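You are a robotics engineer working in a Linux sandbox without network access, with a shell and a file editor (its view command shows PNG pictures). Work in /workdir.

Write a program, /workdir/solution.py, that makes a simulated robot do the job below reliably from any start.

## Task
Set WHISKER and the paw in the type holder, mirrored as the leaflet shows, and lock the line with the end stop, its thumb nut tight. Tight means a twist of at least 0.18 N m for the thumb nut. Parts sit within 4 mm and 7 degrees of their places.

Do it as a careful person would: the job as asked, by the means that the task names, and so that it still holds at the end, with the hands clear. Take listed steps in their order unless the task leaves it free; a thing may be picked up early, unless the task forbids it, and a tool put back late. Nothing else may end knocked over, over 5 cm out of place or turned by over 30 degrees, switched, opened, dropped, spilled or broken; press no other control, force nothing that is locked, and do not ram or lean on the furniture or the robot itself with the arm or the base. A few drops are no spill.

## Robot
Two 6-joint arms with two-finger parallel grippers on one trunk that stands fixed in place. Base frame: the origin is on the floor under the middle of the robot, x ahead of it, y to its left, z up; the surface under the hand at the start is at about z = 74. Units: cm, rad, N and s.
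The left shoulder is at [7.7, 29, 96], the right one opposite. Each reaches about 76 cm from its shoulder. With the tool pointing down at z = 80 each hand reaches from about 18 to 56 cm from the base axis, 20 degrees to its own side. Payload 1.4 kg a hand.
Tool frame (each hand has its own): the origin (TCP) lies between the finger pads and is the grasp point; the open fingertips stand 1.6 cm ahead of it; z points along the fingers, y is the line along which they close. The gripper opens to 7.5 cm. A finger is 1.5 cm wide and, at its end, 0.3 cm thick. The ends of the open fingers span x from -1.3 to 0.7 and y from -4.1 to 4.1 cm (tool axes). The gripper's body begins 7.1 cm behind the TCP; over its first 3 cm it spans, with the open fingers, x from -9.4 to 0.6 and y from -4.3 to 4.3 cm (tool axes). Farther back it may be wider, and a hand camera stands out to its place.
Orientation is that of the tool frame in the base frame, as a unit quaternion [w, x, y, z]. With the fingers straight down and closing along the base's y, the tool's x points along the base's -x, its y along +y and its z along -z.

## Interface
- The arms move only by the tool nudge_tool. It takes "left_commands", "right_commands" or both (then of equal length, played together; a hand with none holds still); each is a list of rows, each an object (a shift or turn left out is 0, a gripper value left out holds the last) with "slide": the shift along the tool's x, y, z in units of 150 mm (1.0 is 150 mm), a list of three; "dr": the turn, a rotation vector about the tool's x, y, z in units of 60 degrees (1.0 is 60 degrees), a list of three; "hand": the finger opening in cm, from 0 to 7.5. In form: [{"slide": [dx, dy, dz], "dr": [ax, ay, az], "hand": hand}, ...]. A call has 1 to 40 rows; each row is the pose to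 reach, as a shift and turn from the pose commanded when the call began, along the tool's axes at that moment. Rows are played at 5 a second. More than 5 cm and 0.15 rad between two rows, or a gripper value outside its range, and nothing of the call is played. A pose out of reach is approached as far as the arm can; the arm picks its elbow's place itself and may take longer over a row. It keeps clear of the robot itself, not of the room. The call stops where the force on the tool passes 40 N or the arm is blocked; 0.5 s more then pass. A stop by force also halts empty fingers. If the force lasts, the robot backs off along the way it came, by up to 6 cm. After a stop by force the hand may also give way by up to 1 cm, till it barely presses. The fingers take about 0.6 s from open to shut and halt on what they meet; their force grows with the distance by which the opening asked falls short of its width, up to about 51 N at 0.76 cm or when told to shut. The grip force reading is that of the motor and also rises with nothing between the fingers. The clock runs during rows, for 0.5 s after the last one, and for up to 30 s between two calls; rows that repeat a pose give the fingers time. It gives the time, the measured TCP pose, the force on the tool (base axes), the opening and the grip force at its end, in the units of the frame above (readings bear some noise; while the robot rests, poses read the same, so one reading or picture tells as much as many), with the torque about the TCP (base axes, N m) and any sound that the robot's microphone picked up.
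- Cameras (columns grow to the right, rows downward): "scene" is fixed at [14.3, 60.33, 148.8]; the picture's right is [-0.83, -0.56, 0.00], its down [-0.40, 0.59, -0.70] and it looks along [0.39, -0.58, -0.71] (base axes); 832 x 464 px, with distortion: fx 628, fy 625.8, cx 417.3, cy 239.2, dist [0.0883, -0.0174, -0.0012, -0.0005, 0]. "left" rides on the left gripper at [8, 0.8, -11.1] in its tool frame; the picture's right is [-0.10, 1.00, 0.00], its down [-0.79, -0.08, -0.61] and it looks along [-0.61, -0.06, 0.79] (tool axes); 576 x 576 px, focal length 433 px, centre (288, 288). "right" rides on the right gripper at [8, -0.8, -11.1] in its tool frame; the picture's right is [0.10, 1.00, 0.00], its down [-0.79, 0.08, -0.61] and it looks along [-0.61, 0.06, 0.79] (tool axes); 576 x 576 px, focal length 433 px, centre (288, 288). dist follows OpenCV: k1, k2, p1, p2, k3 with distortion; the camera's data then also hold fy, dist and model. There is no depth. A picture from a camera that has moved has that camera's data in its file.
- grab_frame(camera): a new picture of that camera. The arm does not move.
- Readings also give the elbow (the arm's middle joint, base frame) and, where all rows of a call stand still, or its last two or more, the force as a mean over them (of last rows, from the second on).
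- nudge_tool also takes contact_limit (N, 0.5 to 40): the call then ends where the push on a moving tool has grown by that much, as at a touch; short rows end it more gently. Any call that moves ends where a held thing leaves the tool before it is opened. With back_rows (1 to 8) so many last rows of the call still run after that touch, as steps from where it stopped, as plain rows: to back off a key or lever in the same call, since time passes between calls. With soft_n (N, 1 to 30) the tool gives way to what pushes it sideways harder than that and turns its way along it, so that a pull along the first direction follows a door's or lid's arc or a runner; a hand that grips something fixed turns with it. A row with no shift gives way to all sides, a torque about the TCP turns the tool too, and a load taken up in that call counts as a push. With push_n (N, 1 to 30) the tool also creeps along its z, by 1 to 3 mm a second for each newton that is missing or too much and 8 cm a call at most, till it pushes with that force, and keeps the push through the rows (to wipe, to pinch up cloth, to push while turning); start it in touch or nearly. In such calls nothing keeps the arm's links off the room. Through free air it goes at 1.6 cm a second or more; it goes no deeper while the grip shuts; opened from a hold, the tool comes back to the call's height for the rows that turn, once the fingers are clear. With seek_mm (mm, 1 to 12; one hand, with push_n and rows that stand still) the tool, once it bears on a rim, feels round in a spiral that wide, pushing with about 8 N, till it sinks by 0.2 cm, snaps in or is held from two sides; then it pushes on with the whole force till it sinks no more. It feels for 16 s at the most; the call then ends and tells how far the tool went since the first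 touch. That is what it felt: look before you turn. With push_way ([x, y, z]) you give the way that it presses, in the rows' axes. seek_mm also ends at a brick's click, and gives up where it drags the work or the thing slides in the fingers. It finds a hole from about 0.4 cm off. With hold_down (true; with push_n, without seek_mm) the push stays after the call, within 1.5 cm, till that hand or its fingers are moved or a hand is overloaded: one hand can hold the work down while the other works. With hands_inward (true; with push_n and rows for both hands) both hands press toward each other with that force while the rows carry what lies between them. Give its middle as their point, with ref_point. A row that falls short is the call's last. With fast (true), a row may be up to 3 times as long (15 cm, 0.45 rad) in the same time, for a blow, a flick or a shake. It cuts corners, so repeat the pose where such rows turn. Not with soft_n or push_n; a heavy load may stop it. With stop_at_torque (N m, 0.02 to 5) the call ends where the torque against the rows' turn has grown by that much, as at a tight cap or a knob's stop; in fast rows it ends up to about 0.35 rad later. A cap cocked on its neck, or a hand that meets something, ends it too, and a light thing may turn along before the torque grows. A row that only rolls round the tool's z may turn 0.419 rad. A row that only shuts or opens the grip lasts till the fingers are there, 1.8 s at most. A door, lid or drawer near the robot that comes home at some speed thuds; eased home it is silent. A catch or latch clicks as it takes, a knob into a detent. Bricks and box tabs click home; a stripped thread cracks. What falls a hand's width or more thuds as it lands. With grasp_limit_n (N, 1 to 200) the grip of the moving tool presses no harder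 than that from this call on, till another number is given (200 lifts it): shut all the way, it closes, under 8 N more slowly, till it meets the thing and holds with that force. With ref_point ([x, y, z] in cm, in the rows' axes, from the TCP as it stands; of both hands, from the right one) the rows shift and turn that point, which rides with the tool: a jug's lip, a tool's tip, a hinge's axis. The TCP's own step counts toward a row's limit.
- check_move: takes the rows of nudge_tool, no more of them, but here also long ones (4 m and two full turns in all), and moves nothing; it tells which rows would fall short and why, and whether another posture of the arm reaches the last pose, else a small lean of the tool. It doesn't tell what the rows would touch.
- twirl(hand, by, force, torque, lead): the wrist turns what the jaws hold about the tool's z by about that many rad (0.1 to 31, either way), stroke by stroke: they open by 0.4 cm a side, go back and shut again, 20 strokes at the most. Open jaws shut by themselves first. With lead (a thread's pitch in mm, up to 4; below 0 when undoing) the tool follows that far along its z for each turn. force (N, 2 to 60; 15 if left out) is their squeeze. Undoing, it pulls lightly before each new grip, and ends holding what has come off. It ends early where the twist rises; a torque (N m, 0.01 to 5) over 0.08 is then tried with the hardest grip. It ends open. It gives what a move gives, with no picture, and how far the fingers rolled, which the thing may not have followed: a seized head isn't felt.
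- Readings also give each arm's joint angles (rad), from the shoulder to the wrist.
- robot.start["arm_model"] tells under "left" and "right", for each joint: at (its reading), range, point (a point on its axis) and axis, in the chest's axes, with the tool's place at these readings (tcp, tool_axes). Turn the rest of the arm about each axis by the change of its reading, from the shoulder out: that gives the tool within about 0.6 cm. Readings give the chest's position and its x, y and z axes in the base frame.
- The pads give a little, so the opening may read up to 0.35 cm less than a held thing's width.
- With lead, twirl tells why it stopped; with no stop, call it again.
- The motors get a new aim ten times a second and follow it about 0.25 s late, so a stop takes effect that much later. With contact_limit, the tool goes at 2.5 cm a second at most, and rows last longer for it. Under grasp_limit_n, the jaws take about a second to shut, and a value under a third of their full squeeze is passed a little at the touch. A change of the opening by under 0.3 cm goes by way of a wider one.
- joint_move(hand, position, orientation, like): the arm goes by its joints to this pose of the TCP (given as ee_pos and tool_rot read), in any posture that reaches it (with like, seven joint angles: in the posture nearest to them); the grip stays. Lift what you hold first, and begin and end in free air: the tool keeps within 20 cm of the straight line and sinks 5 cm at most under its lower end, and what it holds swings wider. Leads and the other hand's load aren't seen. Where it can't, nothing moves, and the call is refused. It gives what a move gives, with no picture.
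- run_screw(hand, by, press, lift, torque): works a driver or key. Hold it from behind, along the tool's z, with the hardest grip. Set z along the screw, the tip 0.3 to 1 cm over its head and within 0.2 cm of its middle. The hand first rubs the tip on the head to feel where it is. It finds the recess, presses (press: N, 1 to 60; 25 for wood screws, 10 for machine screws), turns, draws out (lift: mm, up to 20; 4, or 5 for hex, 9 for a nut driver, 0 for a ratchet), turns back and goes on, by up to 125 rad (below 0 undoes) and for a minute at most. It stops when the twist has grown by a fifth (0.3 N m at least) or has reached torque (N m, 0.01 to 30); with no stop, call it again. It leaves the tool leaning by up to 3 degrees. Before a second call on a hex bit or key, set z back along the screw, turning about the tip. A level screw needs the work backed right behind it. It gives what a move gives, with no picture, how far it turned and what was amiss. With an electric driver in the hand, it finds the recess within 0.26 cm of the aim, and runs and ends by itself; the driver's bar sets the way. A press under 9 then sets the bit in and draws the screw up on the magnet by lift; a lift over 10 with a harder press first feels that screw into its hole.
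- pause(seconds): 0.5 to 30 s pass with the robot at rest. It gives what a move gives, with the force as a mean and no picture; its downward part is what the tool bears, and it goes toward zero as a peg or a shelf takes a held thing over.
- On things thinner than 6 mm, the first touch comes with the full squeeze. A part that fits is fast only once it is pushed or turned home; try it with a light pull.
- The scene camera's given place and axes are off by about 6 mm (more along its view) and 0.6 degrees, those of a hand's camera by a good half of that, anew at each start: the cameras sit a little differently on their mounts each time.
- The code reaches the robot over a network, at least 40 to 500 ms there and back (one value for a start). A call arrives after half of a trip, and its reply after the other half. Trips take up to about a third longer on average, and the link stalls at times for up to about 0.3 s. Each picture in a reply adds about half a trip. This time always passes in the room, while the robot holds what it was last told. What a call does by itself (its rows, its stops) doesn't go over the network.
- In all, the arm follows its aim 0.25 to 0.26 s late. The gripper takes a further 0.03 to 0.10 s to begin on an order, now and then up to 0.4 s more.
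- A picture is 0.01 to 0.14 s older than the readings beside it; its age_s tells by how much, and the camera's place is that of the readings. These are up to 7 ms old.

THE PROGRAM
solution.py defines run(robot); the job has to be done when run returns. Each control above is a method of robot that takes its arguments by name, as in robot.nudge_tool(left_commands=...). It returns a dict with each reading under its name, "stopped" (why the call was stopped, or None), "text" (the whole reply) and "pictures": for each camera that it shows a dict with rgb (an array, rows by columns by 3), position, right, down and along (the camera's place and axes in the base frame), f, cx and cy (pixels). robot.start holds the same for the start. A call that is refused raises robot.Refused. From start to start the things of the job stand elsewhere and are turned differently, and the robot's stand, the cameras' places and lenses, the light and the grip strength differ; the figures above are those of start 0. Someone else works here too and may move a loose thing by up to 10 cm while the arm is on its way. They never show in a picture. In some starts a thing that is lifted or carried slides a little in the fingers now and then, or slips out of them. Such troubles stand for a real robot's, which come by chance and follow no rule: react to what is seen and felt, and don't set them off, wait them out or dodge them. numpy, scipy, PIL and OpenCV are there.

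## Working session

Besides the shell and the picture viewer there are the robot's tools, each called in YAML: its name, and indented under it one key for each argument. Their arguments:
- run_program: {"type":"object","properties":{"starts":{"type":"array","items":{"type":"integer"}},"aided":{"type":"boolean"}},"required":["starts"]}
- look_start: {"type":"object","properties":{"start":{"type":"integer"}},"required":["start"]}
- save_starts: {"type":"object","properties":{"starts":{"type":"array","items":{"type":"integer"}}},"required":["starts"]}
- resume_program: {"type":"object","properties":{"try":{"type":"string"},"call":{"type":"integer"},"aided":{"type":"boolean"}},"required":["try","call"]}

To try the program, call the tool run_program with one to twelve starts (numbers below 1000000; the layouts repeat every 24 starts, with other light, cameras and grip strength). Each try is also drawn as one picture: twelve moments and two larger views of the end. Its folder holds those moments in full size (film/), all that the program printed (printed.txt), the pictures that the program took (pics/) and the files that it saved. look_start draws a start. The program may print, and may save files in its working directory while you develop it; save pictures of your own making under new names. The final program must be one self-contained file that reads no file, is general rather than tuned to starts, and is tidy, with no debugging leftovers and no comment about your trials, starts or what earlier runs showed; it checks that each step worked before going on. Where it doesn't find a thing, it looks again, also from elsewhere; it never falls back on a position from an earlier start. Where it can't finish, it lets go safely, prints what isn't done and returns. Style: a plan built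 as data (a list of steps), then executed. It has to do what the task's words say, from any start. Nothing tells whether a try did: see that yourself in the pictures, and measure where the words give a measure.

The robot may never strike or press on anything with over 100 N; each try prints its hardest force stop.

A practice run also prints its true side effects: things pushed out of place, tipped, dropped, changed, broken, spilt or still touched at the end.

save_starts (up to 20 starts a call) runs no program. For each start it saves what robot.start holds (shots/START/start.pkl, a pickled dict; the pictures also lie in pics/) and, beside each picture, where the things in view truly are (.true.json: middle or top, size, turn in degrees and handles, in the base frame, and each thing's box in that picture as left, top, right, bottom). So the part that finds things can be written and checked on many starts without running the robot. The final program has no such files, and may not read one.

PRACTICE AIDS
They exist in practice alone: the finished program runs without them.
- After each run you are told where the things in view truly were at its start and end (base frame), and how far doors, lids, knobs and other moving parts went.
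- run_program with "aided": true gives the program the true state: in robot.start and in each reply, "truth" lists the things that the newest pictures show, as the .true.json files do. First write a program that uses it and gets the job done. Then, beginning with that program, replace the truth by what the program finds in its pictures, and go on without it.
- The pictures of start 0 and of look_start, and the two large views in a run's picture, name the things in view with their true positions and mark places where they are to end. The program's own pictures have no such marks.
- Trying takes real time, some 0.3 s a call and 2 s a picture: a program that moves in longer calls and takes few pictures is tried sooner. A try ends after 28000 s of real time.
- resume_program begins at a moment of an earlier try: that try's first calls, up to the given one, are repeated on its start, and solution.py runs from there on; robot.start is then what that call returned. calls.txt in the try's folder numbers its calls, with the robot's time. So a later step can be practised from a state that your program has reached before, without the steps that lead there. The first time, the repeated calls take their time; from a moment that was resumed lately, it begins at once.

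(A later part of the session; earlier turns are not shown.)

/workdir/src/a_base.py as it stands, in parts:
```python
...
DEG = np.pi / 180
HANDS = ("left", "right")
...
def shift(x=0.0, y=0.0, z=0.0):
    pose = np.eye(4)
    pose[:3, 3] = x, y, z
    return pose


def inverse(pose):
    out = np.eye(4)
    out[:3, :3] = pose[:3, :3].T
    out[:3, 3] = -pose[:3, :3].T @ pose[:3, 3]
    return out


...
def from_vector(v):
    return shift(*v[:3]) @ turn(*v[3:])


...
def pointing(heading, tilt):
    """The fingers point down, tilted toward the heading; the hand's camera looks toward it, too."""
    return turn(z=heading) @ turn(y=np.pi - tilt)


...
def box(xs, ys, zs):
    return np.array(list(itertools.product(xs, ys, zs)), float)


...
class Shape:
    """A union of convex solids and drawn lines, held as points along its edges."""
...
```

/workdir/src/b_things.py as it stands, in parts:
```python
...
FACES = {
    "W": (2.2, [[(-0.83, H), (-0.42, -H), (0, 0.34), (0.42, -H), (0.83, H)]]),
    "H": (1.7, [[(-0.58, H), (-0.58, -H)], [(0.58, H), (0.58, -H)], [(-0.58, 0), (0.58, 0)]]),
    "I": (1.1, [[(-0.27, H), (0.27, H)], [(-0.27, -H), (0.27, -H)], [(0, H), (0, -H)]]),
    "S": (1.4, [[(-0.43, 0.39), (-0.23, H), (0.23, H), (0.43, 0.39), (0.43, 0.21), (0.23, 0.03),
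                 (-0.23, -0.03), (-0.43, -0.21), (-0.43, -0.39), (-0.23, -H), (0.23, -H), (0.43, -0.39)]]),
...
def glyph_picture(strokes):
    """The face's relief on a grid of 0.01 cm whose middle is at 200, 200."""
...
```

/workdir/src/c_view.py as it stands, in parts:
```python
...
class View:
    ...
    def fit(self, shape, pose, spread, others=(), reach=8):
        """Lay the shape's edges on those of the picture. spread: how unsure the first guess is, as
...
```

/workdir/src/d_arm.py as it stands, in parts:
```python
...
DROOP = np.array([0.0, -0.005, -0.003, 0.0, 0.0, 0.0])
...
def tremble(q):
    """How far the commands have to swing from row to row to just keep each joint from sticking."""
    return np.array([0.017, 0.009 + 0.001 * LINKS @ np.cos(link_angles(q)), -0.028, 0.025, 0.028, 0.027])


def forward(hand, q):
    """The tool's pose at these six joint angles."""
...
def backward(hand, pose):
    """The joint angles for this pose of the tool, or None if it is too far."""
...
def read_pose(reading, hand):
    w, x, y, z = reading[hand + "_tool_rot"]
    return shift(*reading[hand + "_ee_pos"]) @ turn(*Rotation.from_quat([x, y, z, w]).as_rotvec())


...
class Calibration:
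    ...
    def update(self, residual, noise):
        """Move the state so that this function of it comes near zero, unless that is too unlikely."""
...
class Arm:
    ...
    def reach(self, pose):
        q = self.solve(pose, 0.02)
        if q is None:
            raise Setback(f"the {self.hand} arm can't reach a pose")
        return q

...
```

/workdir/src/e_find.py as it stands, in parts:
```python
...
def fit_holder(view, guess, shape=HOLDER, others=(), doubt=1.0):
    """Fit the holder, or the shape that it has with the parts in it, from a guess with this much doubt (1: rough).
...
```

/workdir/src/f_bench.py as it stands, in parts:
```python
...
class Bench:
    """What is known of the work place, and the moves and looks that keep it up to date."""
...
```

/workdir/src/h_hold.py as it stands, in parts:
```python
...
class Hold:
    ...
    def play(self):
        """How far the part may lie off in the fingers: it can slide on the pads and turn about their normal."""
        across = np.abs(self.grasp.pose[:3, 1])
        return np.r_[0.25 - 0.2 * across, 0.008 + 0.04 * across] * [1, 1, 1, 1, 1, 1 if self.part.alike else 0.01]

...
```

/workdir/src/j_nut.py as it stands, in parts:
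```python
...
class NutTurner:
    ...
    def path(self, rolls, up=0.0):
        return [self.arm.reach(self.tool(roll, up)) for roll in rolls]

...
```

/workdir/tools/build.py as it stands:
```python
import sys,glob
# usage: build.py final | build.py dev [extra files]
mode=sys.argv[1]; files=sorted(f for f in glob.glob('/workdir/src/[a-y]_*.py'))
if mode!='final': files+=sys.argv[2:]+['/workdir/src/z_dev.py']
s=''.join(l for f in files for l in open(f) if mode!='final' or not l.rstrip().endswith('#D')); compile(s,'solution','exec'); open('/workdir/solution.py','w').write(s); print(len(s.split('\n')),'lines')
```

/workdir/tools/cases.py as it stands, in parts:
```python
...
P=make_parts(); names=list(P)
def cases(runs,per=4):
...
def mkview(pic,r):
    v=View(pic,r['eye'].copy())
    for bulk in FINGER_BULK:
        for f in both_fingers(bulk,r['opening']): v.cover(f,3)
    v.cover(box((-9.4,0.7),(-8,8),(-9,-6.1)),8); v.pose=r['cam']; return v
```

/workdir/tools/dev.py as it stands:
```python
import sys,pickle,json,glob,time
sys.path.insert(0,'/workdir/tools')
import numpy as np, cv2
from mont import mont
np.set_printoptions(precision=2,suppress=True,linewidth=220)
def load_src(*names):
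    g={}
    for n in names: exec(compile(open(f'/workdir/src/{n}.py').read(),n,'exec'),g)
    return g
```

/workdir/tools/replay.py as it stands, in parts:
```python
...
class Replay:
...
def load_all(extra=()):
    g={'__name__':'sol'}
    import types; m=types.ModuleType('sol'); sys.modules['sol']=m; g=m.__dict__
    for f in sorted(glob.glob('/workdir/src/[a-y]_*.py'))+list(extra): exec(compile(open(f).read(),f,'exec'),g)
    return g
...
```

```bash
cd /workdir && cat > tools/t_bias.py <<'E'
from cases import *
C=[c for c in cases(['030_start18','030_start22','015_start3'],3) if P[c[2]].glyph is not None]
D=[]
for run,c,n,pic,r,X,H,S,p in C:
    v=mkview(pic,r); f=fit_holder(v,H,S,[(P[n].shape,X)],0.4)
    if f.marks>1.5: D.append((run,n,v,f,X,S,p))
def shape(n,b,z0,z1,zr,k):
    w=P[n].size[0]; lines=[]
    for contour in cv2.findContours(glyph_picture(FACES[n][1]), cv2.RETR_LIST, cv2.CHAIN_APPROX_NONE)[0]:
        line = (cv2.approxPolyDP(contour, 1.5, True)[:, 0] - 200) / 100*k
        lines.append(np.c_[np.vstack([line, line[0]]), np.full(len(line) + 1, zr)])
    return Shape([box((-w/2+b,w/2-b),(-0.9+b,0.9-b),(z0,z1))],lines)
for par in eval(sys.argv[1]):
    E={}; Z={n:shape(n,*par) for n in FACES}
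    for run,n,v,f,X,S,p in D:
        X2=v.fit(Z[n],X,[0.25,0.05,0.25,0.008,0.048,0.008],[(S,f.pose)],reach=2)
        e=(inverse(f.pose)@X2.pose)[:3,3]-p; ray=(inverse(f.pose)@v.pose)[:3,3]-p-[0,0,1.5]; ray/=-np.linalg.norm(ray)
        up=np.cross(ray,[0,1,0])*np.sign(ray[0])
        E.setdefault((run[4:],n),[]).append(np.r_[e[2],e@ray,e@up,X2.support*100])
    A=np.array([np.mean(e,0) for e in E.values()]); print(par,'z depth up sup',A.mean(0),A.std(0)[:3],A[:,1])
E
python3 tools/t_bias.py "[(0,0,2.1,2.3,1),(0.02,0,2.1,2.3,1),(0.02,0.04,2.1,2.3,1),(0.02,0.04,2.1,2.3,0.98),(0,0,2.1,2.3,0.98),(0,0.05,2.1,2.3,1)]" > /tmp/o1 & python3 tools/t_bias.py "[(0,0,2.1,2.25,1),(0,0,2.15,2.3,1),(0,0,2.05,2.3,1),(0.02,0.08,2.1,2.3,1),(0.03,0.08,2.1,2.27,0.99),(0.015,0.08,2.12,2.3,1)]" >/tmp/o2; wait; cat /tmp/o1 /tmp/o2
```

```text
(0, 0, 2.1, 2.3, 1) z depth up sup [-0.11  0.21  0.07 91.97] [0.07 0.09 0.05] [0.05 0.12 0.19 0.27 0.17 0.26 0.33 0.19 0.18 0.31 0.28 0.33 0.08 0.14 0.32]
(0.02, 0, 2.1, 2.3, 1) z depth up sup [-0.02  0.09  0.07 90.62] [0.09 0.11 0.05] [-0.13 -0.01  0.01  0.22  0.    0.14  0.22  0.12  0.03  0.17  0.18  0.22 -0.04  0.06  0.24]
(0.02, 0.04, 2.1, 2.3, 1) z depth up sup [ 0.01  0.04  0.05 89.79] [0.09 0.1  0.05] [-0.14 -0.05 -0.02  0.12 -0.05  0.14  0.14 -0.02 -0.03  0.11  0.1   0.16 -0.11  0.02  0.18]
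(0.02, 0.04, 2.1, 2.3, 0.98) z depth up sup [ 0.05 -0.02  0.06 91.61] [0.09 0.09 0.05] [-0.16 -0.12 -0.08  0.01 -0.06  0.06  0.07 -0.05 -0.07  0.07  0.05  0.09 -0.15 -0.06  0.15]
(0, 0, 2.1, 2.3, 0.98) z depth up sup [-0.07  0.18  0.07 92.26] [0.07 0.09 0.05] [-0.    0.09  0.15  0.19  0.16  0.2   0.28  0.17  0.16  0.29  0.26  0.28  0.03  0.08  0.3 ]
(0, 0.05, 2.1, 2.3, 1) z depth up sup [-0.06  0.13  0.05 91.36] [0.07 0.08 0.05] [0.02 0.03 0.14 0.11 0.09 0.21 0.17 0.05 0.09 0.23 0.24 0.25 0.   0.09 0.24]
(0, 0, 2.1, 2.25, 1) z depth up sup [-0.03  0.12  0.08 90.76] [0.09 0.1  0.04] [-0.    0.11  0.16  0.07  0.23  0.27  0.09 -0.02  0.04  0.24  0.19  0.18 -0.04  0.06  0.17]
(0, 0, 2.15, 2.3, 1) z depth up sup [-0.13  0.24  0.06 90.8 ] [0.09 0.1  0.05] [0.07 0.27 0.24 0.22 0.33 0.39 0.25 0.19 0.13 0.35 0.3  0.31 0.05 0.17 0.27]
(0, 0, 2.05, 2.3, 1) z depth up sup [-0.12  0.24  0.07 85.59] [0.07 0.1  0.05] [0.1  0.21 0.23 0.27 0.2  0.37 0.41 0.24 0.09 0.27 0.28 0.32 0.04 0.21 0.3 ]
(0.02, 0.08, 2.1, 2.3, 1) z depth up sup [ 0.04 -0.01  0.04 88.6 ] [0.1  0.12 0.05] [-0.17 -0.12 -0.02 -0.   -0.09  0.17  0.02 -0.13 -0.1   0.04  0.2   0.17 -0.15 -0.01  0.1 ]
(0.03, 0.08, 2.1, 2.27, 0.99) z depth up sup [ 0.09 -0.06  0.05 86.48] [0.1  0.13 0.05] [-0.13 -0.21  0.    0.09 -0.09  0.12  0.05 -0.04 -0.24 -0.13  0.09 -0.01 -0.3  -0.14  0.04]
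(0.015, 0.08, 2.12, 2.3, 1) z depth up sup [ 0.03  0.01  0.04 90.07] [0.09 0.11 0.05] [-0.14 -0.12 -0.01  0.01 -0.01  0.14  0.05 -0.05 -0.05  0.07  0.25  0.15 -0.15 -0.01  0.08]
```

```bash
cd /workdir && cat > tools/t_glide.py <<'E'
# per-joint residuals after trembling moves, from a replay
import sys; sys.path.insert(0,'/workdir/tools')
from replay import *
g=load_all(); globals().update({k:v for k,v in g.items() if not k.startswith('__')})
np.set_printoptions(precision=1,suppress=True,linewidth=200)
for run in sys.argv[1:]:
    R=Replay(run); cmd={h:read_pose(R.log[0][2],h) for h in HANDS}; out=[]
    for i,(name,kw,r) in enumerate(R.log):
        if name!='nudge_tool': continue
        h='left' if 'left_commands' in kw else 'right'; rows=kw[h+'_commands']
        Q=[backward(h,cmd[h]@from_vector(np.r_[np.array(x['slide'])*15,np.array(x['dr'])*60*DEG])) for x in rows]
        q0=backward(h,cmd[h]); cmd[h]=forward(h,Q[-1])
        if kw.get('fast') and len(Q)>=9:
            v=abs(Q[-4][0]-Q[-1][0])/0.017; q=backward(h,read_pose(r,h))
            if v>1.5: out.append(np.r_[h=='left',(q-Q[-1])*1000,Q[-1][2],(Q[-1]-q0)*1000,(forward(h,q)-forward(h,Q[-1]+[0,.005,.003,0,0,0]))[:3,3]*10])
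    A=np.array(out); pickle.dump(A,open('/tmp/gl_%s.pkl'%run,'wb'))
    for s in (1,0):
        for lo,hi in ((0,1),(1,1.3),(1.3,1.7),(1.7,4)):
            B=A[(A[:,0]==s)&(A[:,7]>lo)&(A[:,7]<=hi)]
            if len(B)>3: print(run,'LR'[1-s],lo,len(B),'mean',B[:,1:7].mean(0),'sd',B[:,1:7].std(0),'xyz sd',B[:,14:].std(0),'lag corr',np.array([np.corrcoef(B[:,1+j],np.tanh(B[:,8+j]/10))[0,1] for j in range(6)]))
E
python3 tools/t_glide.py 030_start18 030_start22 019_start21 015_start3
```

```text
030_start18 L 0 49 mean [-0.9  3.7  3.8  0.8 -1.  -0.8] sd [ 1.3  7.3 11.4  6.6  3.2  1.6] xyz sd [1.5 0.8 2.7] lag corr [-0.3 -0.4 -0.  -0.3 -0.2 -0.3]
030_start18 L 1 80 mean [ 0.3  5.4  6.  -2.4  0.2 -0.5] sd [1.4 5.6 5.7 4.9 1.9 1.8] xyz sd [1.1 0.6 2.4] lag corr [ 0.2 -0.5  0.1 -0.5  0.3 -0.1]
030_start18 L 1.3 37 mean [ 0.8  4.9  5.1 -0.1  0.6 -0.3] sd [1.1 3.9 5.2 4.7 2.2 1.5] xyz sd [1.2 0.7 1.8] lag corr [-0.4 -0.7 -0.1 -0.7 -0.1 -0.3]
030_start18 L 1.7 8 mean [-2.7 -0.3  3.6 -5.3  1.5 -2.7] sd [ 5.5 11.1  3.5 23.4  4.8  6.3] xyz sd [7.9 0.8 4.8] lag corr [ 0.8  0.2  0.1  0.  -0.9 -0.4]
030_start22 L 0 15 mean [ 0.  -5.3 10.6 -7.9  2.4  0.2] sd [ 4.3 19.7 41.  16.4  4.4  5.2] xyz sd [4.8 3.1 7.4] lag corr [-0.3 -0.1  0.   0.1  0.1 -0. ]
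030_start22 L 1 29 mean [-0.9 -2.5 15.1 -4.4 -0.4  0.4] sd [ 2.7  7.8 18.3  9.5  2.5  4.1] xyz sd [2.7 1.6 3. ] lag corr [ 0.2 -0.2 -0.1 -0.  -0.1  0.1]
030_start22 L 1.3 35 mean [-1.   0.8  6.3 -0.3  0.2  0.3] sd [2.  6.9 9.2 7.3 3.3 3. ] xyz sd [1.8 1.1 2.8] lag corr [-0.3 -0.3  0.  -0.1 -0.6  0.2]
030_start22 L 1.7 45 mean [ 0.2 -1.2  7.6 -1.9  3.1  1.9] sd [3.8 8.7 9.3 7.7 3.3 4.2] xyz sd [2.8 2.1 3.3] lag corr [-0.4 -0.4  0.1 -0.2 -0.2 -0.3]
030_start22 R 1 5 mean [ 1.1 -2.1 14.6 -2.5  0.9  0.1] sd [ 2.4  9.  17.9  8.5  1.   3.4] xyz sd [2.8 0.7 1.7] lag corr [ 0.4 -0.6  0.9  0.8  0.8  0.9]
019_start21 L 1 11 mean [-0.4  7.8  6.5 -5.1 -1.   0. ] sd [ 2.   5.  10.7  6.8  2.6  2.9] xyz sd [1.7 1.1 2.4] lag corr [-0.6 -0.  -0.2  0.2 -0.5  0.2]
019_start21 R 1 4 mean [ 1.   1.  16.7 -8.7 -0.7  0.5] sd [0.6 3.  7.7 3.9 0.9 1.5] xyz sd [0.9 0.8 1.2] lag corr [ 0.3 -0.6  0.3  0.2 -0.5  0.4]
019_start21 R 1.3 4 mean [-0.2  1.4  5.6 -3.6  0.3 -0.7] sd [0.7 5.9 4.8 2.9 1.4 0.6] xyz sd [0.8 0.4 2.1] lag corr [-0.9 -0.8 -0.4 -0.8 -0.5 -0.3]Traceback (most recent call last):
  File "/workdir/tools/t_glide.py", line 19, in <module>
    B=A[(A[:,0]==s)&(A[:,7]>lo)&(A[:,7]<=hi)]
         ~^^^^^
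IndexError: too many indices for array: array is 1-dimensional, but 2 were indexed
```

```bash
cd /workdir && cat > exp/decay.py <<'E'

PROFILES = {
 'A': lambda n: 1.6 * np.r_[np.ones(n + 5), 0.8, 0.55, 0],
 'B': lambda n: np.r_[np.full(n + 2, 1.6), np.linspace(1.6, 0.5, 12)[1:], 0],
 'C': lambda n: np.r_[np.full(n + 2, 1.3), np.linspace(1.3, 0.5, 12)[1:], 0],
 'D': lambda n: np.r_[np.full(n + 2, 1.9), np.linspace(1.9, 0.5, 18)[1:], 0],
}
def run(robot):
    bench = Bench(robot); arm = bench.arms[0]; rng = np.random.default_rng(0); out = []
    for x, tilt in ((42, 0), (50, 0), (54, 0)):
        base = shift(x, 22, 80) @ pointing(0, tilt * DEG); arm.play(arm.line(arm.reach(base)))
        for k in range(7):
            for name, prof in PROFILES.items():
                pose = shift(*rng.normal(0, 0.5, 3)) @ base; q = arm.reach(pose)
                path = np.linspace(arm.aim - DROOP, q, 4)[1:]; s = prof(3)
                path = np.vstack([path, np.tile(q, (len(s) - 3, 1))]); s = s * (-1) ** np.arange(len(s))[::-1]
                q0 = arm.joints; t0 = arm.reading['t']
                arm.play([p + DROOP + a * tremble(p) for p, a in zip(path, s)], fast=True)
                out.append((x, name, np.r_[(arm.joints - q) * 1000, (arm.pose - pose)[:3, 3] * 10, q[2], arm.reading['t'] - t0]))
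    np.set_printoptions(precision=1)
    for x in (42, 50, 54):
        for name in PROFILES:
            A = np.array([o[2] for o in out if o[:2] == (x, name)])
            print(x, name, 'q2 %.2f t %.1f' % tuple(A[:, 9:].mean(0)), 'mean', A[:, 6:9].mean(0), 'sd', A[:, 6:9].std(0), 'joints', A[:, 1:4].mean(0), A[:, :6].std(0))
E
python3 tools/build.py dev exp/decay.py
```

```text
1882 lines
```

run_program:
  starts: [22,18,3,10]

```text
start 22: the program ran to its end; ended at 248 s after 58 calls; force stops 0; side effects: none; picture: runs/031_start22/film.png
truly, at the start (base frame, cm): type holder middle [57.2, 3.3, 76.0], turned -88.0 degrees; brass w type middle [43.9, 20.2, 75.1], turned 130.0 degrees; brass h type middle [54.3, -15.7, 75.1], turned -43.0 degrees; brass i type middle [49.2, -10.4, 75.1], turned 108.0 degrees; brass s type middle [64.6, 1.1, 75.1], turned -127.0 degrees; brass k type middle [59.0, 19.1, 75.1], turned -164.0 degrees; brass e type middle [45.5, 14.0, 75.1], turned -2.0 degrees; brass r type middle [46.6, 0.3, 75.1], turned -126.0 degrees; brass paw type middle [45.2, -4.3, 75.1], turned -43.0 degrees; end stop middle [69.5, 5.8, 74.7], turned -59.0 degrees; thumb nut middle [50.0, 24.3, 74.8], turned 142.0 degrees; order box right front ear middle [43.0, -42.7, 74.1], turned to -0.0 degrees (shut 90.0, open 0.0); black leather ring middle [49.8, 34.0, 74.6], turned -90.0 degrees; black leather ring middle [42.3, 40.5, 74.6], turned -90.0 degrees; order box right side middle [43.0, -53.9, 74.1], turned to 0.0 degrees (shut 90.0, open 0.0); collar middle [40.3, -27.8, 74.8], turned 110.0 degrees
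truly, at the end (base frame, cm): type holder middle [57.2, 3.3, 76.0], turned -88.0 degrees; brass w type middle [43.9, 20.2, 75.1], turned 130.0 degrees; brass h type middle [54.3, -15.7, 75.1], turned -43.0 degrees; brass i type middle [49.2, -10.4, 75.1], turned 108.0 degrees; brass s type middle [64.6, 1.1, 75.1], turned -127.0 degrees; brass k type middle [59.0, 19.1, 75.1], turned -164.0 degrees; brass e type middle [45.5, 14.0, 75.1], turned -2.0 degrees; brass r type middle [46.6, 0.3, 75.1], turned -126.0 degrees; brass paw type middle [45.2, -4.3, 75.1], turned -43.0 degrees; end stop middle [69.5, 5.8, 74.7], turned -59.0 degrees; thumb nut middle [50.0, 24.3, 74.8], turned 142.0 degrees; black leather ring middle [49.8, 34.0, 74.6], turned -90.0 degrees; steel pommel middle [57.3, 33.5, 74.6], turned -90.0 degrees; red leather ring middle [49.8, 40.5, 74.6], turned -90.0 degrees; dome nut middle [64.8, 33.5, 75.1], turned -90.0 degrees; brown leather ring middle [57.3, 40.5, 74.6], turned -90.0 degrees
truly, parts that move: order box right front ear turns from 90 (shut) to 0 (open) degrees: -0 at the start, -0 to -0 on the way, -0 at the end; order box right side turns from 90 (shut) to 0 (open) degrees: 0 at the start, 0 to 0 on the way, 0 at the end
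Traceback (most recent call last):
  File "solution.py", line 1879, in run
    try: _run(_rec)
         ~~~~^^^^^^
  File "solution.py", line 1804, in run
    base = shift(x, 22, 80) @ pointing(0, tilt * DEG); arm.play(arm.line(arm.reach(base)))
                                                                         ~~~~~~~~~^^^^^^
  File "solution.py", line 661, in reach
    raise Setback(f"the {self.hand} arm can't reach a pose")
<run_path>.Setback: the left arm can't reach a pose

start 18: the program ran to its end; ended at 230 s after 58 calls; force stops 0; side effects: none; picture: runs/031_start18/film.png
truly, at the start (base frame, cm): type holder middle [60.1, 15.5, 76.0], turned 69.0 degrees; brass w type middle [50.2, 10.4, 75.1], turned -14.0 degrees; brass h type middle [48.9, 24.0, 75.1], turned 22.0 degrees; brass i type middle [41.9, 26.3, 75.1], turned 76.0 degrees; brass s type middle [55.5, 31.3, 75.1], turned -5.0 degrees; brass k type middle [64.7, 33.3, 75.1], turned -163.0 degrees; brass e type middle [50.2, 15.7, 75.1], turned -169.0 degrees; brass r type middle [73.2, 25.2, 75.1], turned 128.0 degrees; brass paw type middle [54.7, 0.1, 75.1], turned -84.0 degrees; end stop middle [48.5, 29.5, 74.7], turned 104.0 degrees; thumb nut middle [48.9, 39.6, 74.8], turned 72.0 degrees; order box right front ear middle [48.0, -32.7, 74.1], turned to -0.0 degrees (shut 90.0, open 0.0); order box right side middle [48.0, -43.9, 74.1], turned to 0.0 degrees (shut 90.0, open 0.0); order box right back ear middle [48.0, -55.0, 74.1], turned to 0.0 degrees (shut 90.0, open 0.0); collar middle [45.3, -17.8, 74.8], turned 110.0 degrees; black leather ring middle [47.3, 50.5, 74.6], turned -90.0 degrees
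truly, at the end (base frame, cm): type holder middle [60.1, 15.5, 76.0], turned 69.0 degrees; brass w type middle [50.2, 10.4, 75.1], turned -14.0 degrees; brass h type middle [48.9, 24.0, 75.1], turned 22.0 degrees; brass i type middle [41.9, 26.3, 75.1], turned 76.0 degrees; brass s type middle [55.5, 31.3, 75.1], turned -5.0 degrees; brass k type middle [64.7, 33.3, 75.1], turned -163.0 degrees; brass e type middle [50.2, 15.7, 75.1], turned -169.0 degrees; brass r type middle [73.2, 25.2, 75.1], turned 128.0 degrees; brass paw type middle [54.7, 0.1, 75.1], turned -84.0 degrees; end stop middle [48.5, 29.5, 74.7], turned 104.0 degrees; thumb nut middle [48.9, 39.6, 74.8], turned 72.0 degrees; black leather ring middle [54.8, 44.0, 74.6], turned -90.0 degrees; order box right front ear middle [48.0, -32.7, 74.1], turned to -0.0 degrees (shut 90.0, open 0.0); order box right side middle [48.0, -43.9, 74.1], turned to 0.0 degrees (shut 90.0, open 0.0); black leather ring middle [47.3, 50.5, 74.6], turned -90.0 degrees; red leather ring middle [54.8, 50.5, 74.6], turned -90.0 degrees
truly, parts that move: order box right front ear turns from 90 (shut) to 0 (open) degrees: -0 at the start, -0 to -0 on the way, -0 at the end; order box right side turns from 90 (shut) to 0 (open) degrees: 0 at the start, 0 to 0 on the way, 0 at the end; order box right back ear turns from 90 (shut) to 0 (open) degrees: 0 at the start, 0 to 0 on the way, 0 at the end
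Traceback (most recent call last):
  File "solution.py", line 1879, in run
    try: _run(_rec)
         ~~~~^^^^^^
  File "solution.py", line 1804, in run
    base = shift(x, 22, 80) @ pointing(0, tilt * DEG); arm.play(arm.line(arm.reach(base)))
                                                                         ~~~~~~~~~^^^^^^
  File "solution.py", line 661, in reach
    raise Setback(f"the {self.hand} arm can't reach a pose")
<run_path>.Setback: the left arm can't reach a pose

start 3: the program ran to its end; ended at 231 s after 58 calls; force stops 0; side effects: none; picture: runs/031_start3/film.png
truly, at the start (base frame, cm): type holder middle [42.6, 3.1, 76.0], turned -136.0 degrees; brass w type middle [36.1, 18.4, 75.1], turned -100.0 degrees; brass h type middle [32.2, 21.6, 75.1], turned -84.0 degrees; brass i type middle [54.4, 2.5, 75.1], turned -155.0 degrees; brass s type middle [50.9, -12.8, 75.1], turned -14.0 degrees; brass k type middle [47.7, 20.6, 75.1], turned 51.0 degrees; brass e type middle [30.4, -4.2, 75.1], turned -119.0 degrees; brass r type middle [36.2, -18.1, 75.1], turned 11.0 degrees; brass paw type middle [26.9, 1.2, 75.1], turned 78.0 degrees; end stop middle [44.4, -19.6, 74.7], turned -47.0 degrees; thumb nut middle [36.7, -11.2, 74.8], turned 30.0 degrees; order box right front ear middle [33.0, -42.7, 74.1], turned to -0.0 degrees (shut 90.0, open 0.0); order box right side middle [33.0, -53.9, 74.1], turned to 0.0 degrees (shut 90.0, open 0.0); collar middle [30.3, -27.8, 74.8], turned 110.0 degrees; order box front wall middle [44.8, -42.7, 74.1], turned to -0.0 degrees (shut 90.0, open 0.0); order box wall top middle [44.8, -39.8, 74.1], turned to -0.0 degrees (shut 90.0, open 0.0)
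truly, at the end (base frame, cm): type holder middle [42.6, 3.1, 76.0], turned -136.0 degrees; brass w type middle [36.1, 18.4, 75.1], turned -100.0 degrees; brass h type middle [32.2, 21.6, 75.1], turned -84.0 degrees; brass i type middle [54.4, 2.5, 75.1], turned -155.0 degrees; brass s type middle [50.9, -12.8, 75.1], turned -14.0 degrees; brass k type middle [47.7, 20.6, 75.1], turned 51.0 degrees; brass e type middle [30.4, -4.2, 75.1], turned -119.0 degrees; brass r type middle [36.2, -18.1, 75.1], turned 11.0 degrees; brass paw type middle [26.9, 1.2, 75.1], turned 78.0 degrees; end stop middle [44.4, -19.6, 74.7], turned -47.0 degrees; thumb nut middle [36.7, -11.2, 74.8], turned 30.0 degrees; steel pommel middle [47.3, 33.5, 74.6], turned -90.0 degrees; dome nut middle [54.8, 33.5, 75.1], turned -90.0 degrees; black leather ring middle [39.8, 34.0, 74.6], turned -90.0 degrees; brown leather ring middle [47.3, 40.5, 74.6], turned -90.0 degrees; brass guard middle [54.8, 40.5, 74.4], turned -90.0 degrees
truly, parts that move: order box right front ear turns from 90 (shut) to 0 (open) degrees: -0 at the start, -0 to -0 on the way, -0 at the end; order box right side turns from 90 (shut) to 0 (open) degrees: 0 at the start, 0 to 0 on the way, 0 at the end; order box front wall turns from 90 (shut) to 0 (open) degrees: -0 at the start, -0 to -0 on the way, -0 at the end; order box wall top turns from 90 (shut) to 0 (open) degrees: -0 at the start, -0 to -0 on the way, -0 at the end
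Traceback (most recent call last):
  File "solution.py", line 1879, in run
    try: _run(_rec)
         ~~~~^^^^^^
  File "solution.py", line 1804, in run
    base = shift(x, 22, 80) @ pointing(0, tilt * DEG); arm.play(arm.line(arm.reach(base)))
                                                                         ~~~~~~~~~^^^^^^
  File "solution.py", line 661, in reach
    raise Setback(f"the {self.hand} arm can't reach a pose")
<run_path>.Setback: the left arm can't reach a pose

start 10: the program ran to its end; ended at 229 s after 58 calls; force stops 0; side effects: none; picture: runs/031_start10/film.png
truly, at the start (base frame, cm): type holder middle [47.9, 16.5, 76.0], turned 101.0 degrees; brass w type middle [38.3, -4.3, 75.1], turned 11.0 degrees; brass h type middle [31.1, 19.7, 75.1], turned 146.0 degrees; brass i type middle [41.9, 33.5, 75.1], turned 77.0 degrees; brass s type middle [28.8, -5.0, 75.1], turned 110.0 degrees; brass k type middle [40.0, 10.1, 75.1], turned -43.0 degrees; brass e type middle [58.3, 4.3, 75.1], turned 137.0 degrees; brass r type middle [60.2, 9.5, 75.1], turned -95.0 degrees; brass paw type middle [37.1, 31.4, 75.1], turned 38.0 degrees; end stop middle [49.7, -2.6, 74.7], turned 65.0 degrees; thumb nut middle [57.7, 17.4, 74.8], turned -86.0 degrees; order box right side middle [33.0, -43.9, 74.1], turned to 0.0 degrees (shut 90.0, open 0.0); order box right front ear middle [33.0, -32.7, 74.1], turned to -0.0 degrees (shut 90.0, open 0.0); order box middle [44.8, -43.9, 74.1], turned 180.0 degrees; order box front wall middle [44.8, -32.7, 74.1], turned to -0.0 degrees (shut 90.0, open 0.0); order box right back ear middle [33.0, -55.0, 74.1], turned to 0.0 degrees (shut 90.0, open 0.0)
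truly, at the end (base frame, cm): type holder middle [47.9, 16.5, 76.0], turned 101.0 degrees; brass w type middle [38.3, -4.3, 75.1], turned 11.0 degrees; brass h type middle [31.1, 19.7, 75.1], turned 146.0 degrees; brass i type middle [41.9, 33.5, 75.1], turned 77.0 degrees; brass s type middle [28.8, -5.0, 75.1], turned 110.0 degrees; brass k type middle [40.0, 10.1, 75.1], turned -43.0 degrees; brass e type middle [58.3, 4.3, 75.1], turned 137.0 degrees; brass r type middle [60.2, 9.5, 75.1], turned -95.0 degrees; brass paw type middle [37.1, 31.4, 75.1], turned 38.0 degrees; end stop middle [49.7, -2.6, 74.7], turned 65.0 degrees; thumb nut middle [57.7, 17.4, 74.8], turned -86.0 degrees; steel pommel middle [47.3, 43.5, 74.6], turned -90.0 degrees; order box right side middle [33.0, -43.9, 74.1], turned to 0.0 degrees (shut 90.0, open 0.0); order box right front ear middle [33.0, -32.7, 74.1], turned to -0.0 degrees (shut 90.0, open 0.0); black leather ring middle [39.8, 44.0, 74.6], turned -90.0 degrees; type leaflet middle [74.5, 16.0, 87.3], turned -85.0 degrees
truly, parts that move: order box right side turns from 90 (shut) to 0 (open) degrees: 0 at the start, 0 to 0 on the way, 0 at the end; order box right front ear turns from 90 (shut) to 0 (open) degrees: -0 at the start, -0 to -0 on the way, -0 at the end; order box front wall turns from 90 (shut) to 0 (open) degrees: -0 at the start, -0 to -0 on the way, -0 at the end; order box right back ear turns from 90 (shut) to 0 (open) degrees: 0 at the start, 0 to 0 on the way, 0 at the end
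Traceback (most recent call last):
  File "solution.py", line 1879, in run
    try: _run(_rec)
         ~~~~^^^^^^
  File "solution.py", line 1804, in run
    base = shift(x, 22, 80) @ pointing(0, tilt * DEG); arm.play(arm.line(arm.reach(base)))
                                                                         ~~~~~~~~~^^^^^^
  File "solution.py", line 661, in reach
    raise Setback(f"the {self.hand} arm can't reach a pose")
<run_path>.Setback: the left arm can't reach a pose
```

```bash
cd /workdir && cat > /tmp/an.py <<'E'
import sys; sys.path.insert(0,'/workdir/tools')
from replay import *
g=load_all(); globals().update({k:v for k,v in g.items() if not k.startswith('__')})
np.set_printoptions(precision=1,suppress=True,linewidth=200)
for run in sys.argv[1:]:
    R=Replay(run); h='left'; cmd=read_pose(R.log[0][2],h); out={}; t=0; part=0
    for i,(name,kw,r) in enumerate(R.log):
        if name!='nudge_tool': continue
        rows=kw[h+'_commands']
        Q=[backward(h,cmd@from_vector(np.r_[np.array(x['slide'])*15,np.array(x['dr'])*60*DEG])) for x in rows]
        cmd=forward(h,Q[-1]); q=backward(h,read_pose(r,h))
        if kw.get('fast'):
            out.setdefault((part,len(Q),round(abs(Q[3][0]-Q[-1][0])/0.017,1)),[]).append(np.r_[(q-Q[-1]+DROOP)*1000,(forward(h,q)-forward(h,Q[-1]-DROOP))[:3,3]*10,q[2],r['t']-t])
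        else: part+=1
        t=r['t']
    for k,A in out.items():
        A=np.array(A); print(run[4:],k,len(A),'q2 %.2f t %.1f'%tuple(A[:,9:].mean(0)),'mean',A[:,6:9].mean(0),'sd',A[:,6:9].std(0),'joints',A[:,1:4].mean(0),A[:,:6].std(0))
E
python3 /tmp/an.py 031_start22 031_start18 031_start3 031_start10
```

```text
start22 (1, 11, np.float64(1.6)) 7 q2 1.61 t 3.2 mean [-0.2  0.4 -0.6] sd [1.  0.9 1.5] joints [ 0.2  2.2 -2.6] [2.4 2.8 4.  4.5 1.2 2.7]
start22 (1, 17, np.float64(1.6)) 7 q2 1.62 t 4.3 mean [0.1 0.6 0.7] sd [1.1 1.1 1.5] joints [-2.   0.1  1.3] [2.4 5.3 4.8 3.3 1.  2.1]
start22 (1, 17, np.float64(1.3)) 7 q2 1.61 t 4.3 mean [-0.1 -0.2  0.3] sd [0.7 0.5 1.5] joints [-2.7  2.9 -2.3] [1.  4.5 3.7 3.  0.9 1.4]
start22 (1, 23, np.float64(1.9)) 7 q2 1.61 t 5.5 mean [1.1 0.5 0.7] sd [1.  0.5 1.5] joints [-1.1 -1.9 -0.6] [1.1 4.  3.2 2.2 0.6 1. ]
start22 (2, 11, np.float64(1.6)) 7 q2 1.05 t 3.2 mean [-0.5  0.7 -1.6] sd [2.2 0.7 3.1] joints [-0.3  7.3 -6.4] [ 1.5 14.9 18.1  8.5  0.8  1.2]
start22 (2, 17, np.float64(1.6)) 7 q2 1.03 t 4.3 mean [ 0.4  0.4 -0.6] sd [2.1 1.3 4.8] joints [ 3.1 -3.3  0.5] [ 2.7 10.3  4.9  3.   1.2  3.2]
start22 (2, 17, np.float64(1.3)) 7 q2 1.05 t 4.3 mean [-1.3  0.6 -1.7] sd [2.2 0.7 3.5] joints [3.2 2.1 1.1] [1.5 5.6 7.6 4.4 1.  1.3]
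start22 (2, 23, np.float64(1.9)) 7 q2 1.04 t 5.5 mean [-0.5  1.4 -0.9] sd [2.  0.8 3.2] joints [ 0.6  2.9 -1. ] [2.1 6.8 5.9 4.  1.  3.6]
start18 (1, 11, np.float64(1.6)) 7 q2 1.61 t 2.8 mean [-0.5  0.3  0.2] sd [0.8 0.3 0.7] joints [-2.1  2.9 -0.6] [0.5 2.4 2.8 1.9 0.9 1.3]
start18 (1, 17, np.float64(1.6)) 7 q2 1.62 t 4.0 mean [-0.7  0.4  0. ] sd [1.2 0.4 1. ] joints [-0.7  1.6  1.4] [0.8 3.1 0.5 3.2 1.2 0.8]
start18 (1, 17, np.float64(1.3)) 7 q2 1.60 t 4.0 mean [-0.1 -0.1  1. ] sd [1.  0.4 1.2] joints [-3.2  1.1  0.8] [0.7 5.3 4.3 5.1 1.2 1.4]
start18 (1, 23, np.float64(1.9)) 7 q2 1.62 t 5.2 mean [0.1 0.3 0.3] sd [0.6 0.3 0.7] joints [-1.7  1.4 -1. ] [0.7 3.  2.6 2.1 0.8 1.3]
start18 (2, 11, np.float64(1.6)) 7 q2 1.05 t 2.8 mean [-1.1  1.   0.4] sd [1.2 0.3 1.4] joints [-4.8  7.8 -1.3] [0.3 4.2 7.2 4.2 1.5 1.4]
start18 (2, 17, np.float64(1.6)) 7 q2 1.04 t 4.0 mean [-0.4  1.  -0.7] sd [1.3 0.3 2. ] joints [ 1.   1.6 -0.5] [0.7 5.4 3.5 2.8 1.1 2.3]
start18 (2, 17, np.float64(1.3)) 7 q2 1.05 t 4.0 mean [-0.4  0.8 -0.7] sd [2.4 0.5 3.5] joints [1.7 0.1 0.9] [1.4 8.1 3.7 4.3 0.7 1.8]
start18 (2, 23, np.float64(1.9)) 7 q2 1.04 t 5.2 mean [0.2 0.9 0.8] sd [0.9 0.2 1.2] joints [-2.9  2.1 -0.6] [0.6 2.2 2.1 1.8 1.  0.7]
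start3 (1, 11, np.float64(1.6)) 7 q2 1.61 t 2.8 mean [-0.2  0.3  0.2] sd [1.2 0.9 1. ] joints [-2.3  2.7 -1.5] [2.5 2.7 7.  4.7 1.4 3.6]
start3 (1, 17, np.float64(1.6)) 7 q2 1.62 t 4.1 mean [-0.4  0.7  0.4] sd [1.3 0.7 0.7] joints [-2.9  3.1 -0.5] [1.7 3.1 5.6 2.7 1.1 2.5]
start3 (1, 17, np.float64(1.3)) 7 q2 1.61 t 4.0 mean [0.2 0.1 1.6] sd [1.7 0.4 1.2] joints [-5.4  1.6  0.4] [1.7 3.1 7.3 3.4 0.7 2.2]
start3 (1, 23, np.float64(1.9)) 7 q2 1.62 t 5.3 mean [-0.3  0.5  0.5] sd [1.3 0.5 0.9] joints [-3.7  3.9 -1.5] [1.6 4.1 6.7 3.2 1.1 1.8]
start3 (2, 11, np.float64(1.6)) 7 q2 1.05 t 2.9 mean [-0.5  0.8  0.7] sd [2.3 1.4 1.2] joints [-6.1  8.4 -4. ] [ 3.1  9.5 18.8  9.3  1.1  2.8]
start3 (2, 17, np.float64(1.6)) 7 q2 1.04 t 4.0 mean [0.3 1.1 1.2] sd [1.7 1.  3.5] joints [-4.3  2.9 -1.3] [1.8 8.6 8.6 3.1 0.8 3.7]
start3 (2, 17, np.float64(1.3)) 7 q2 1.05 t 4.0 mean [-0.5  1.1 -0.4] sd [1.2 0.7 1.4] joints [0.4 1.2 0.9] [1.1 5.3 7.6 3.4 0.7 4.3]
start3 (2, 23, np.float64(1.9)) 7 q2 1.05 t 5.2 mean [-1.   1.1  0.3] sd [1.6 1.  2.4] joints [-5.1  8.4 -2.3] [2.1 8.4 9.2 4.5 1.  4. ]
start10 (1, 11, np.float64(1.6)) 7 q2 1.61 t 2.8 mean [-0.4  0.1  0.4] sd [0.9 0.4 0.9] joints [-3.4  3.9 -2.2] [1.3 4.1 5.6 3.5 1.2 1.4]
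start10 (1, 17, np.float64(1.6)) 7 q2 1.62 t 4.0 mean [0.1 0.7 0.7] sd [0.5 0.8 1.1] joints [-3.   1.9 -0.8] [2.2 4.9 3.8 3.4 0.4 1.7]
start10 (1, 17, np.float64(1.3)) 7 q2 1.60 t 4.0 mean [ 1.  -0.6  2. ] sd [0.9 0.6 2.1] joints [-6.1  0.5 -1.2] [1.6 6.8 2.7 1.8 1.5 1.9]
start10 (1, 23, np.float64(1.9)) 7 q2 1.62 t 5.2 mean [0.1 0.4 0.9] sd [0.6 0.8 0.8] joints [-5.   4.  -2.7] [2.3 4.  3.7 1.5 0.8 1.6]
start10 (2, 11, np.float64(1.6)) 7 q2 1.04 t 2.8 mean [ 0.7 -0.1  1.5] sd [2.4 1.2 3.8] joints [-4.6  1.9 -2.6] [ 1.9  6.9 12.3  6.2  0.9  2.5]
start10 (2, 17, np.float64(1.6)) 7 q2 1.04 t 4.0 mean [-0.4  0.4 -0.1] sd [1.9 1.  2.2] joints [-0.5  1.5  0.3] [ 1.9  4.3 11.2  5.3  0.6  2.4]
start10 (2, 17, np.float64(1.3)) 7 q2 1.05 t 4.0 mean [0.4 0.6 1.2] sd [0.7 1.2 1.8] joints [-4.1  2.4 -1.5] [2.6 7.1 8.7 5.  1.2 1.1]
start10 (2, 23, np.float64(1.9)) 7 q2 1.04 t 5.2 mean [-0.2  0.1  1.7] sd [1.3 0.5 1.8] joints [-7.8  7.3 -3.3] [1.3 4.4 6.7 3.6 0.6 2.2]
```

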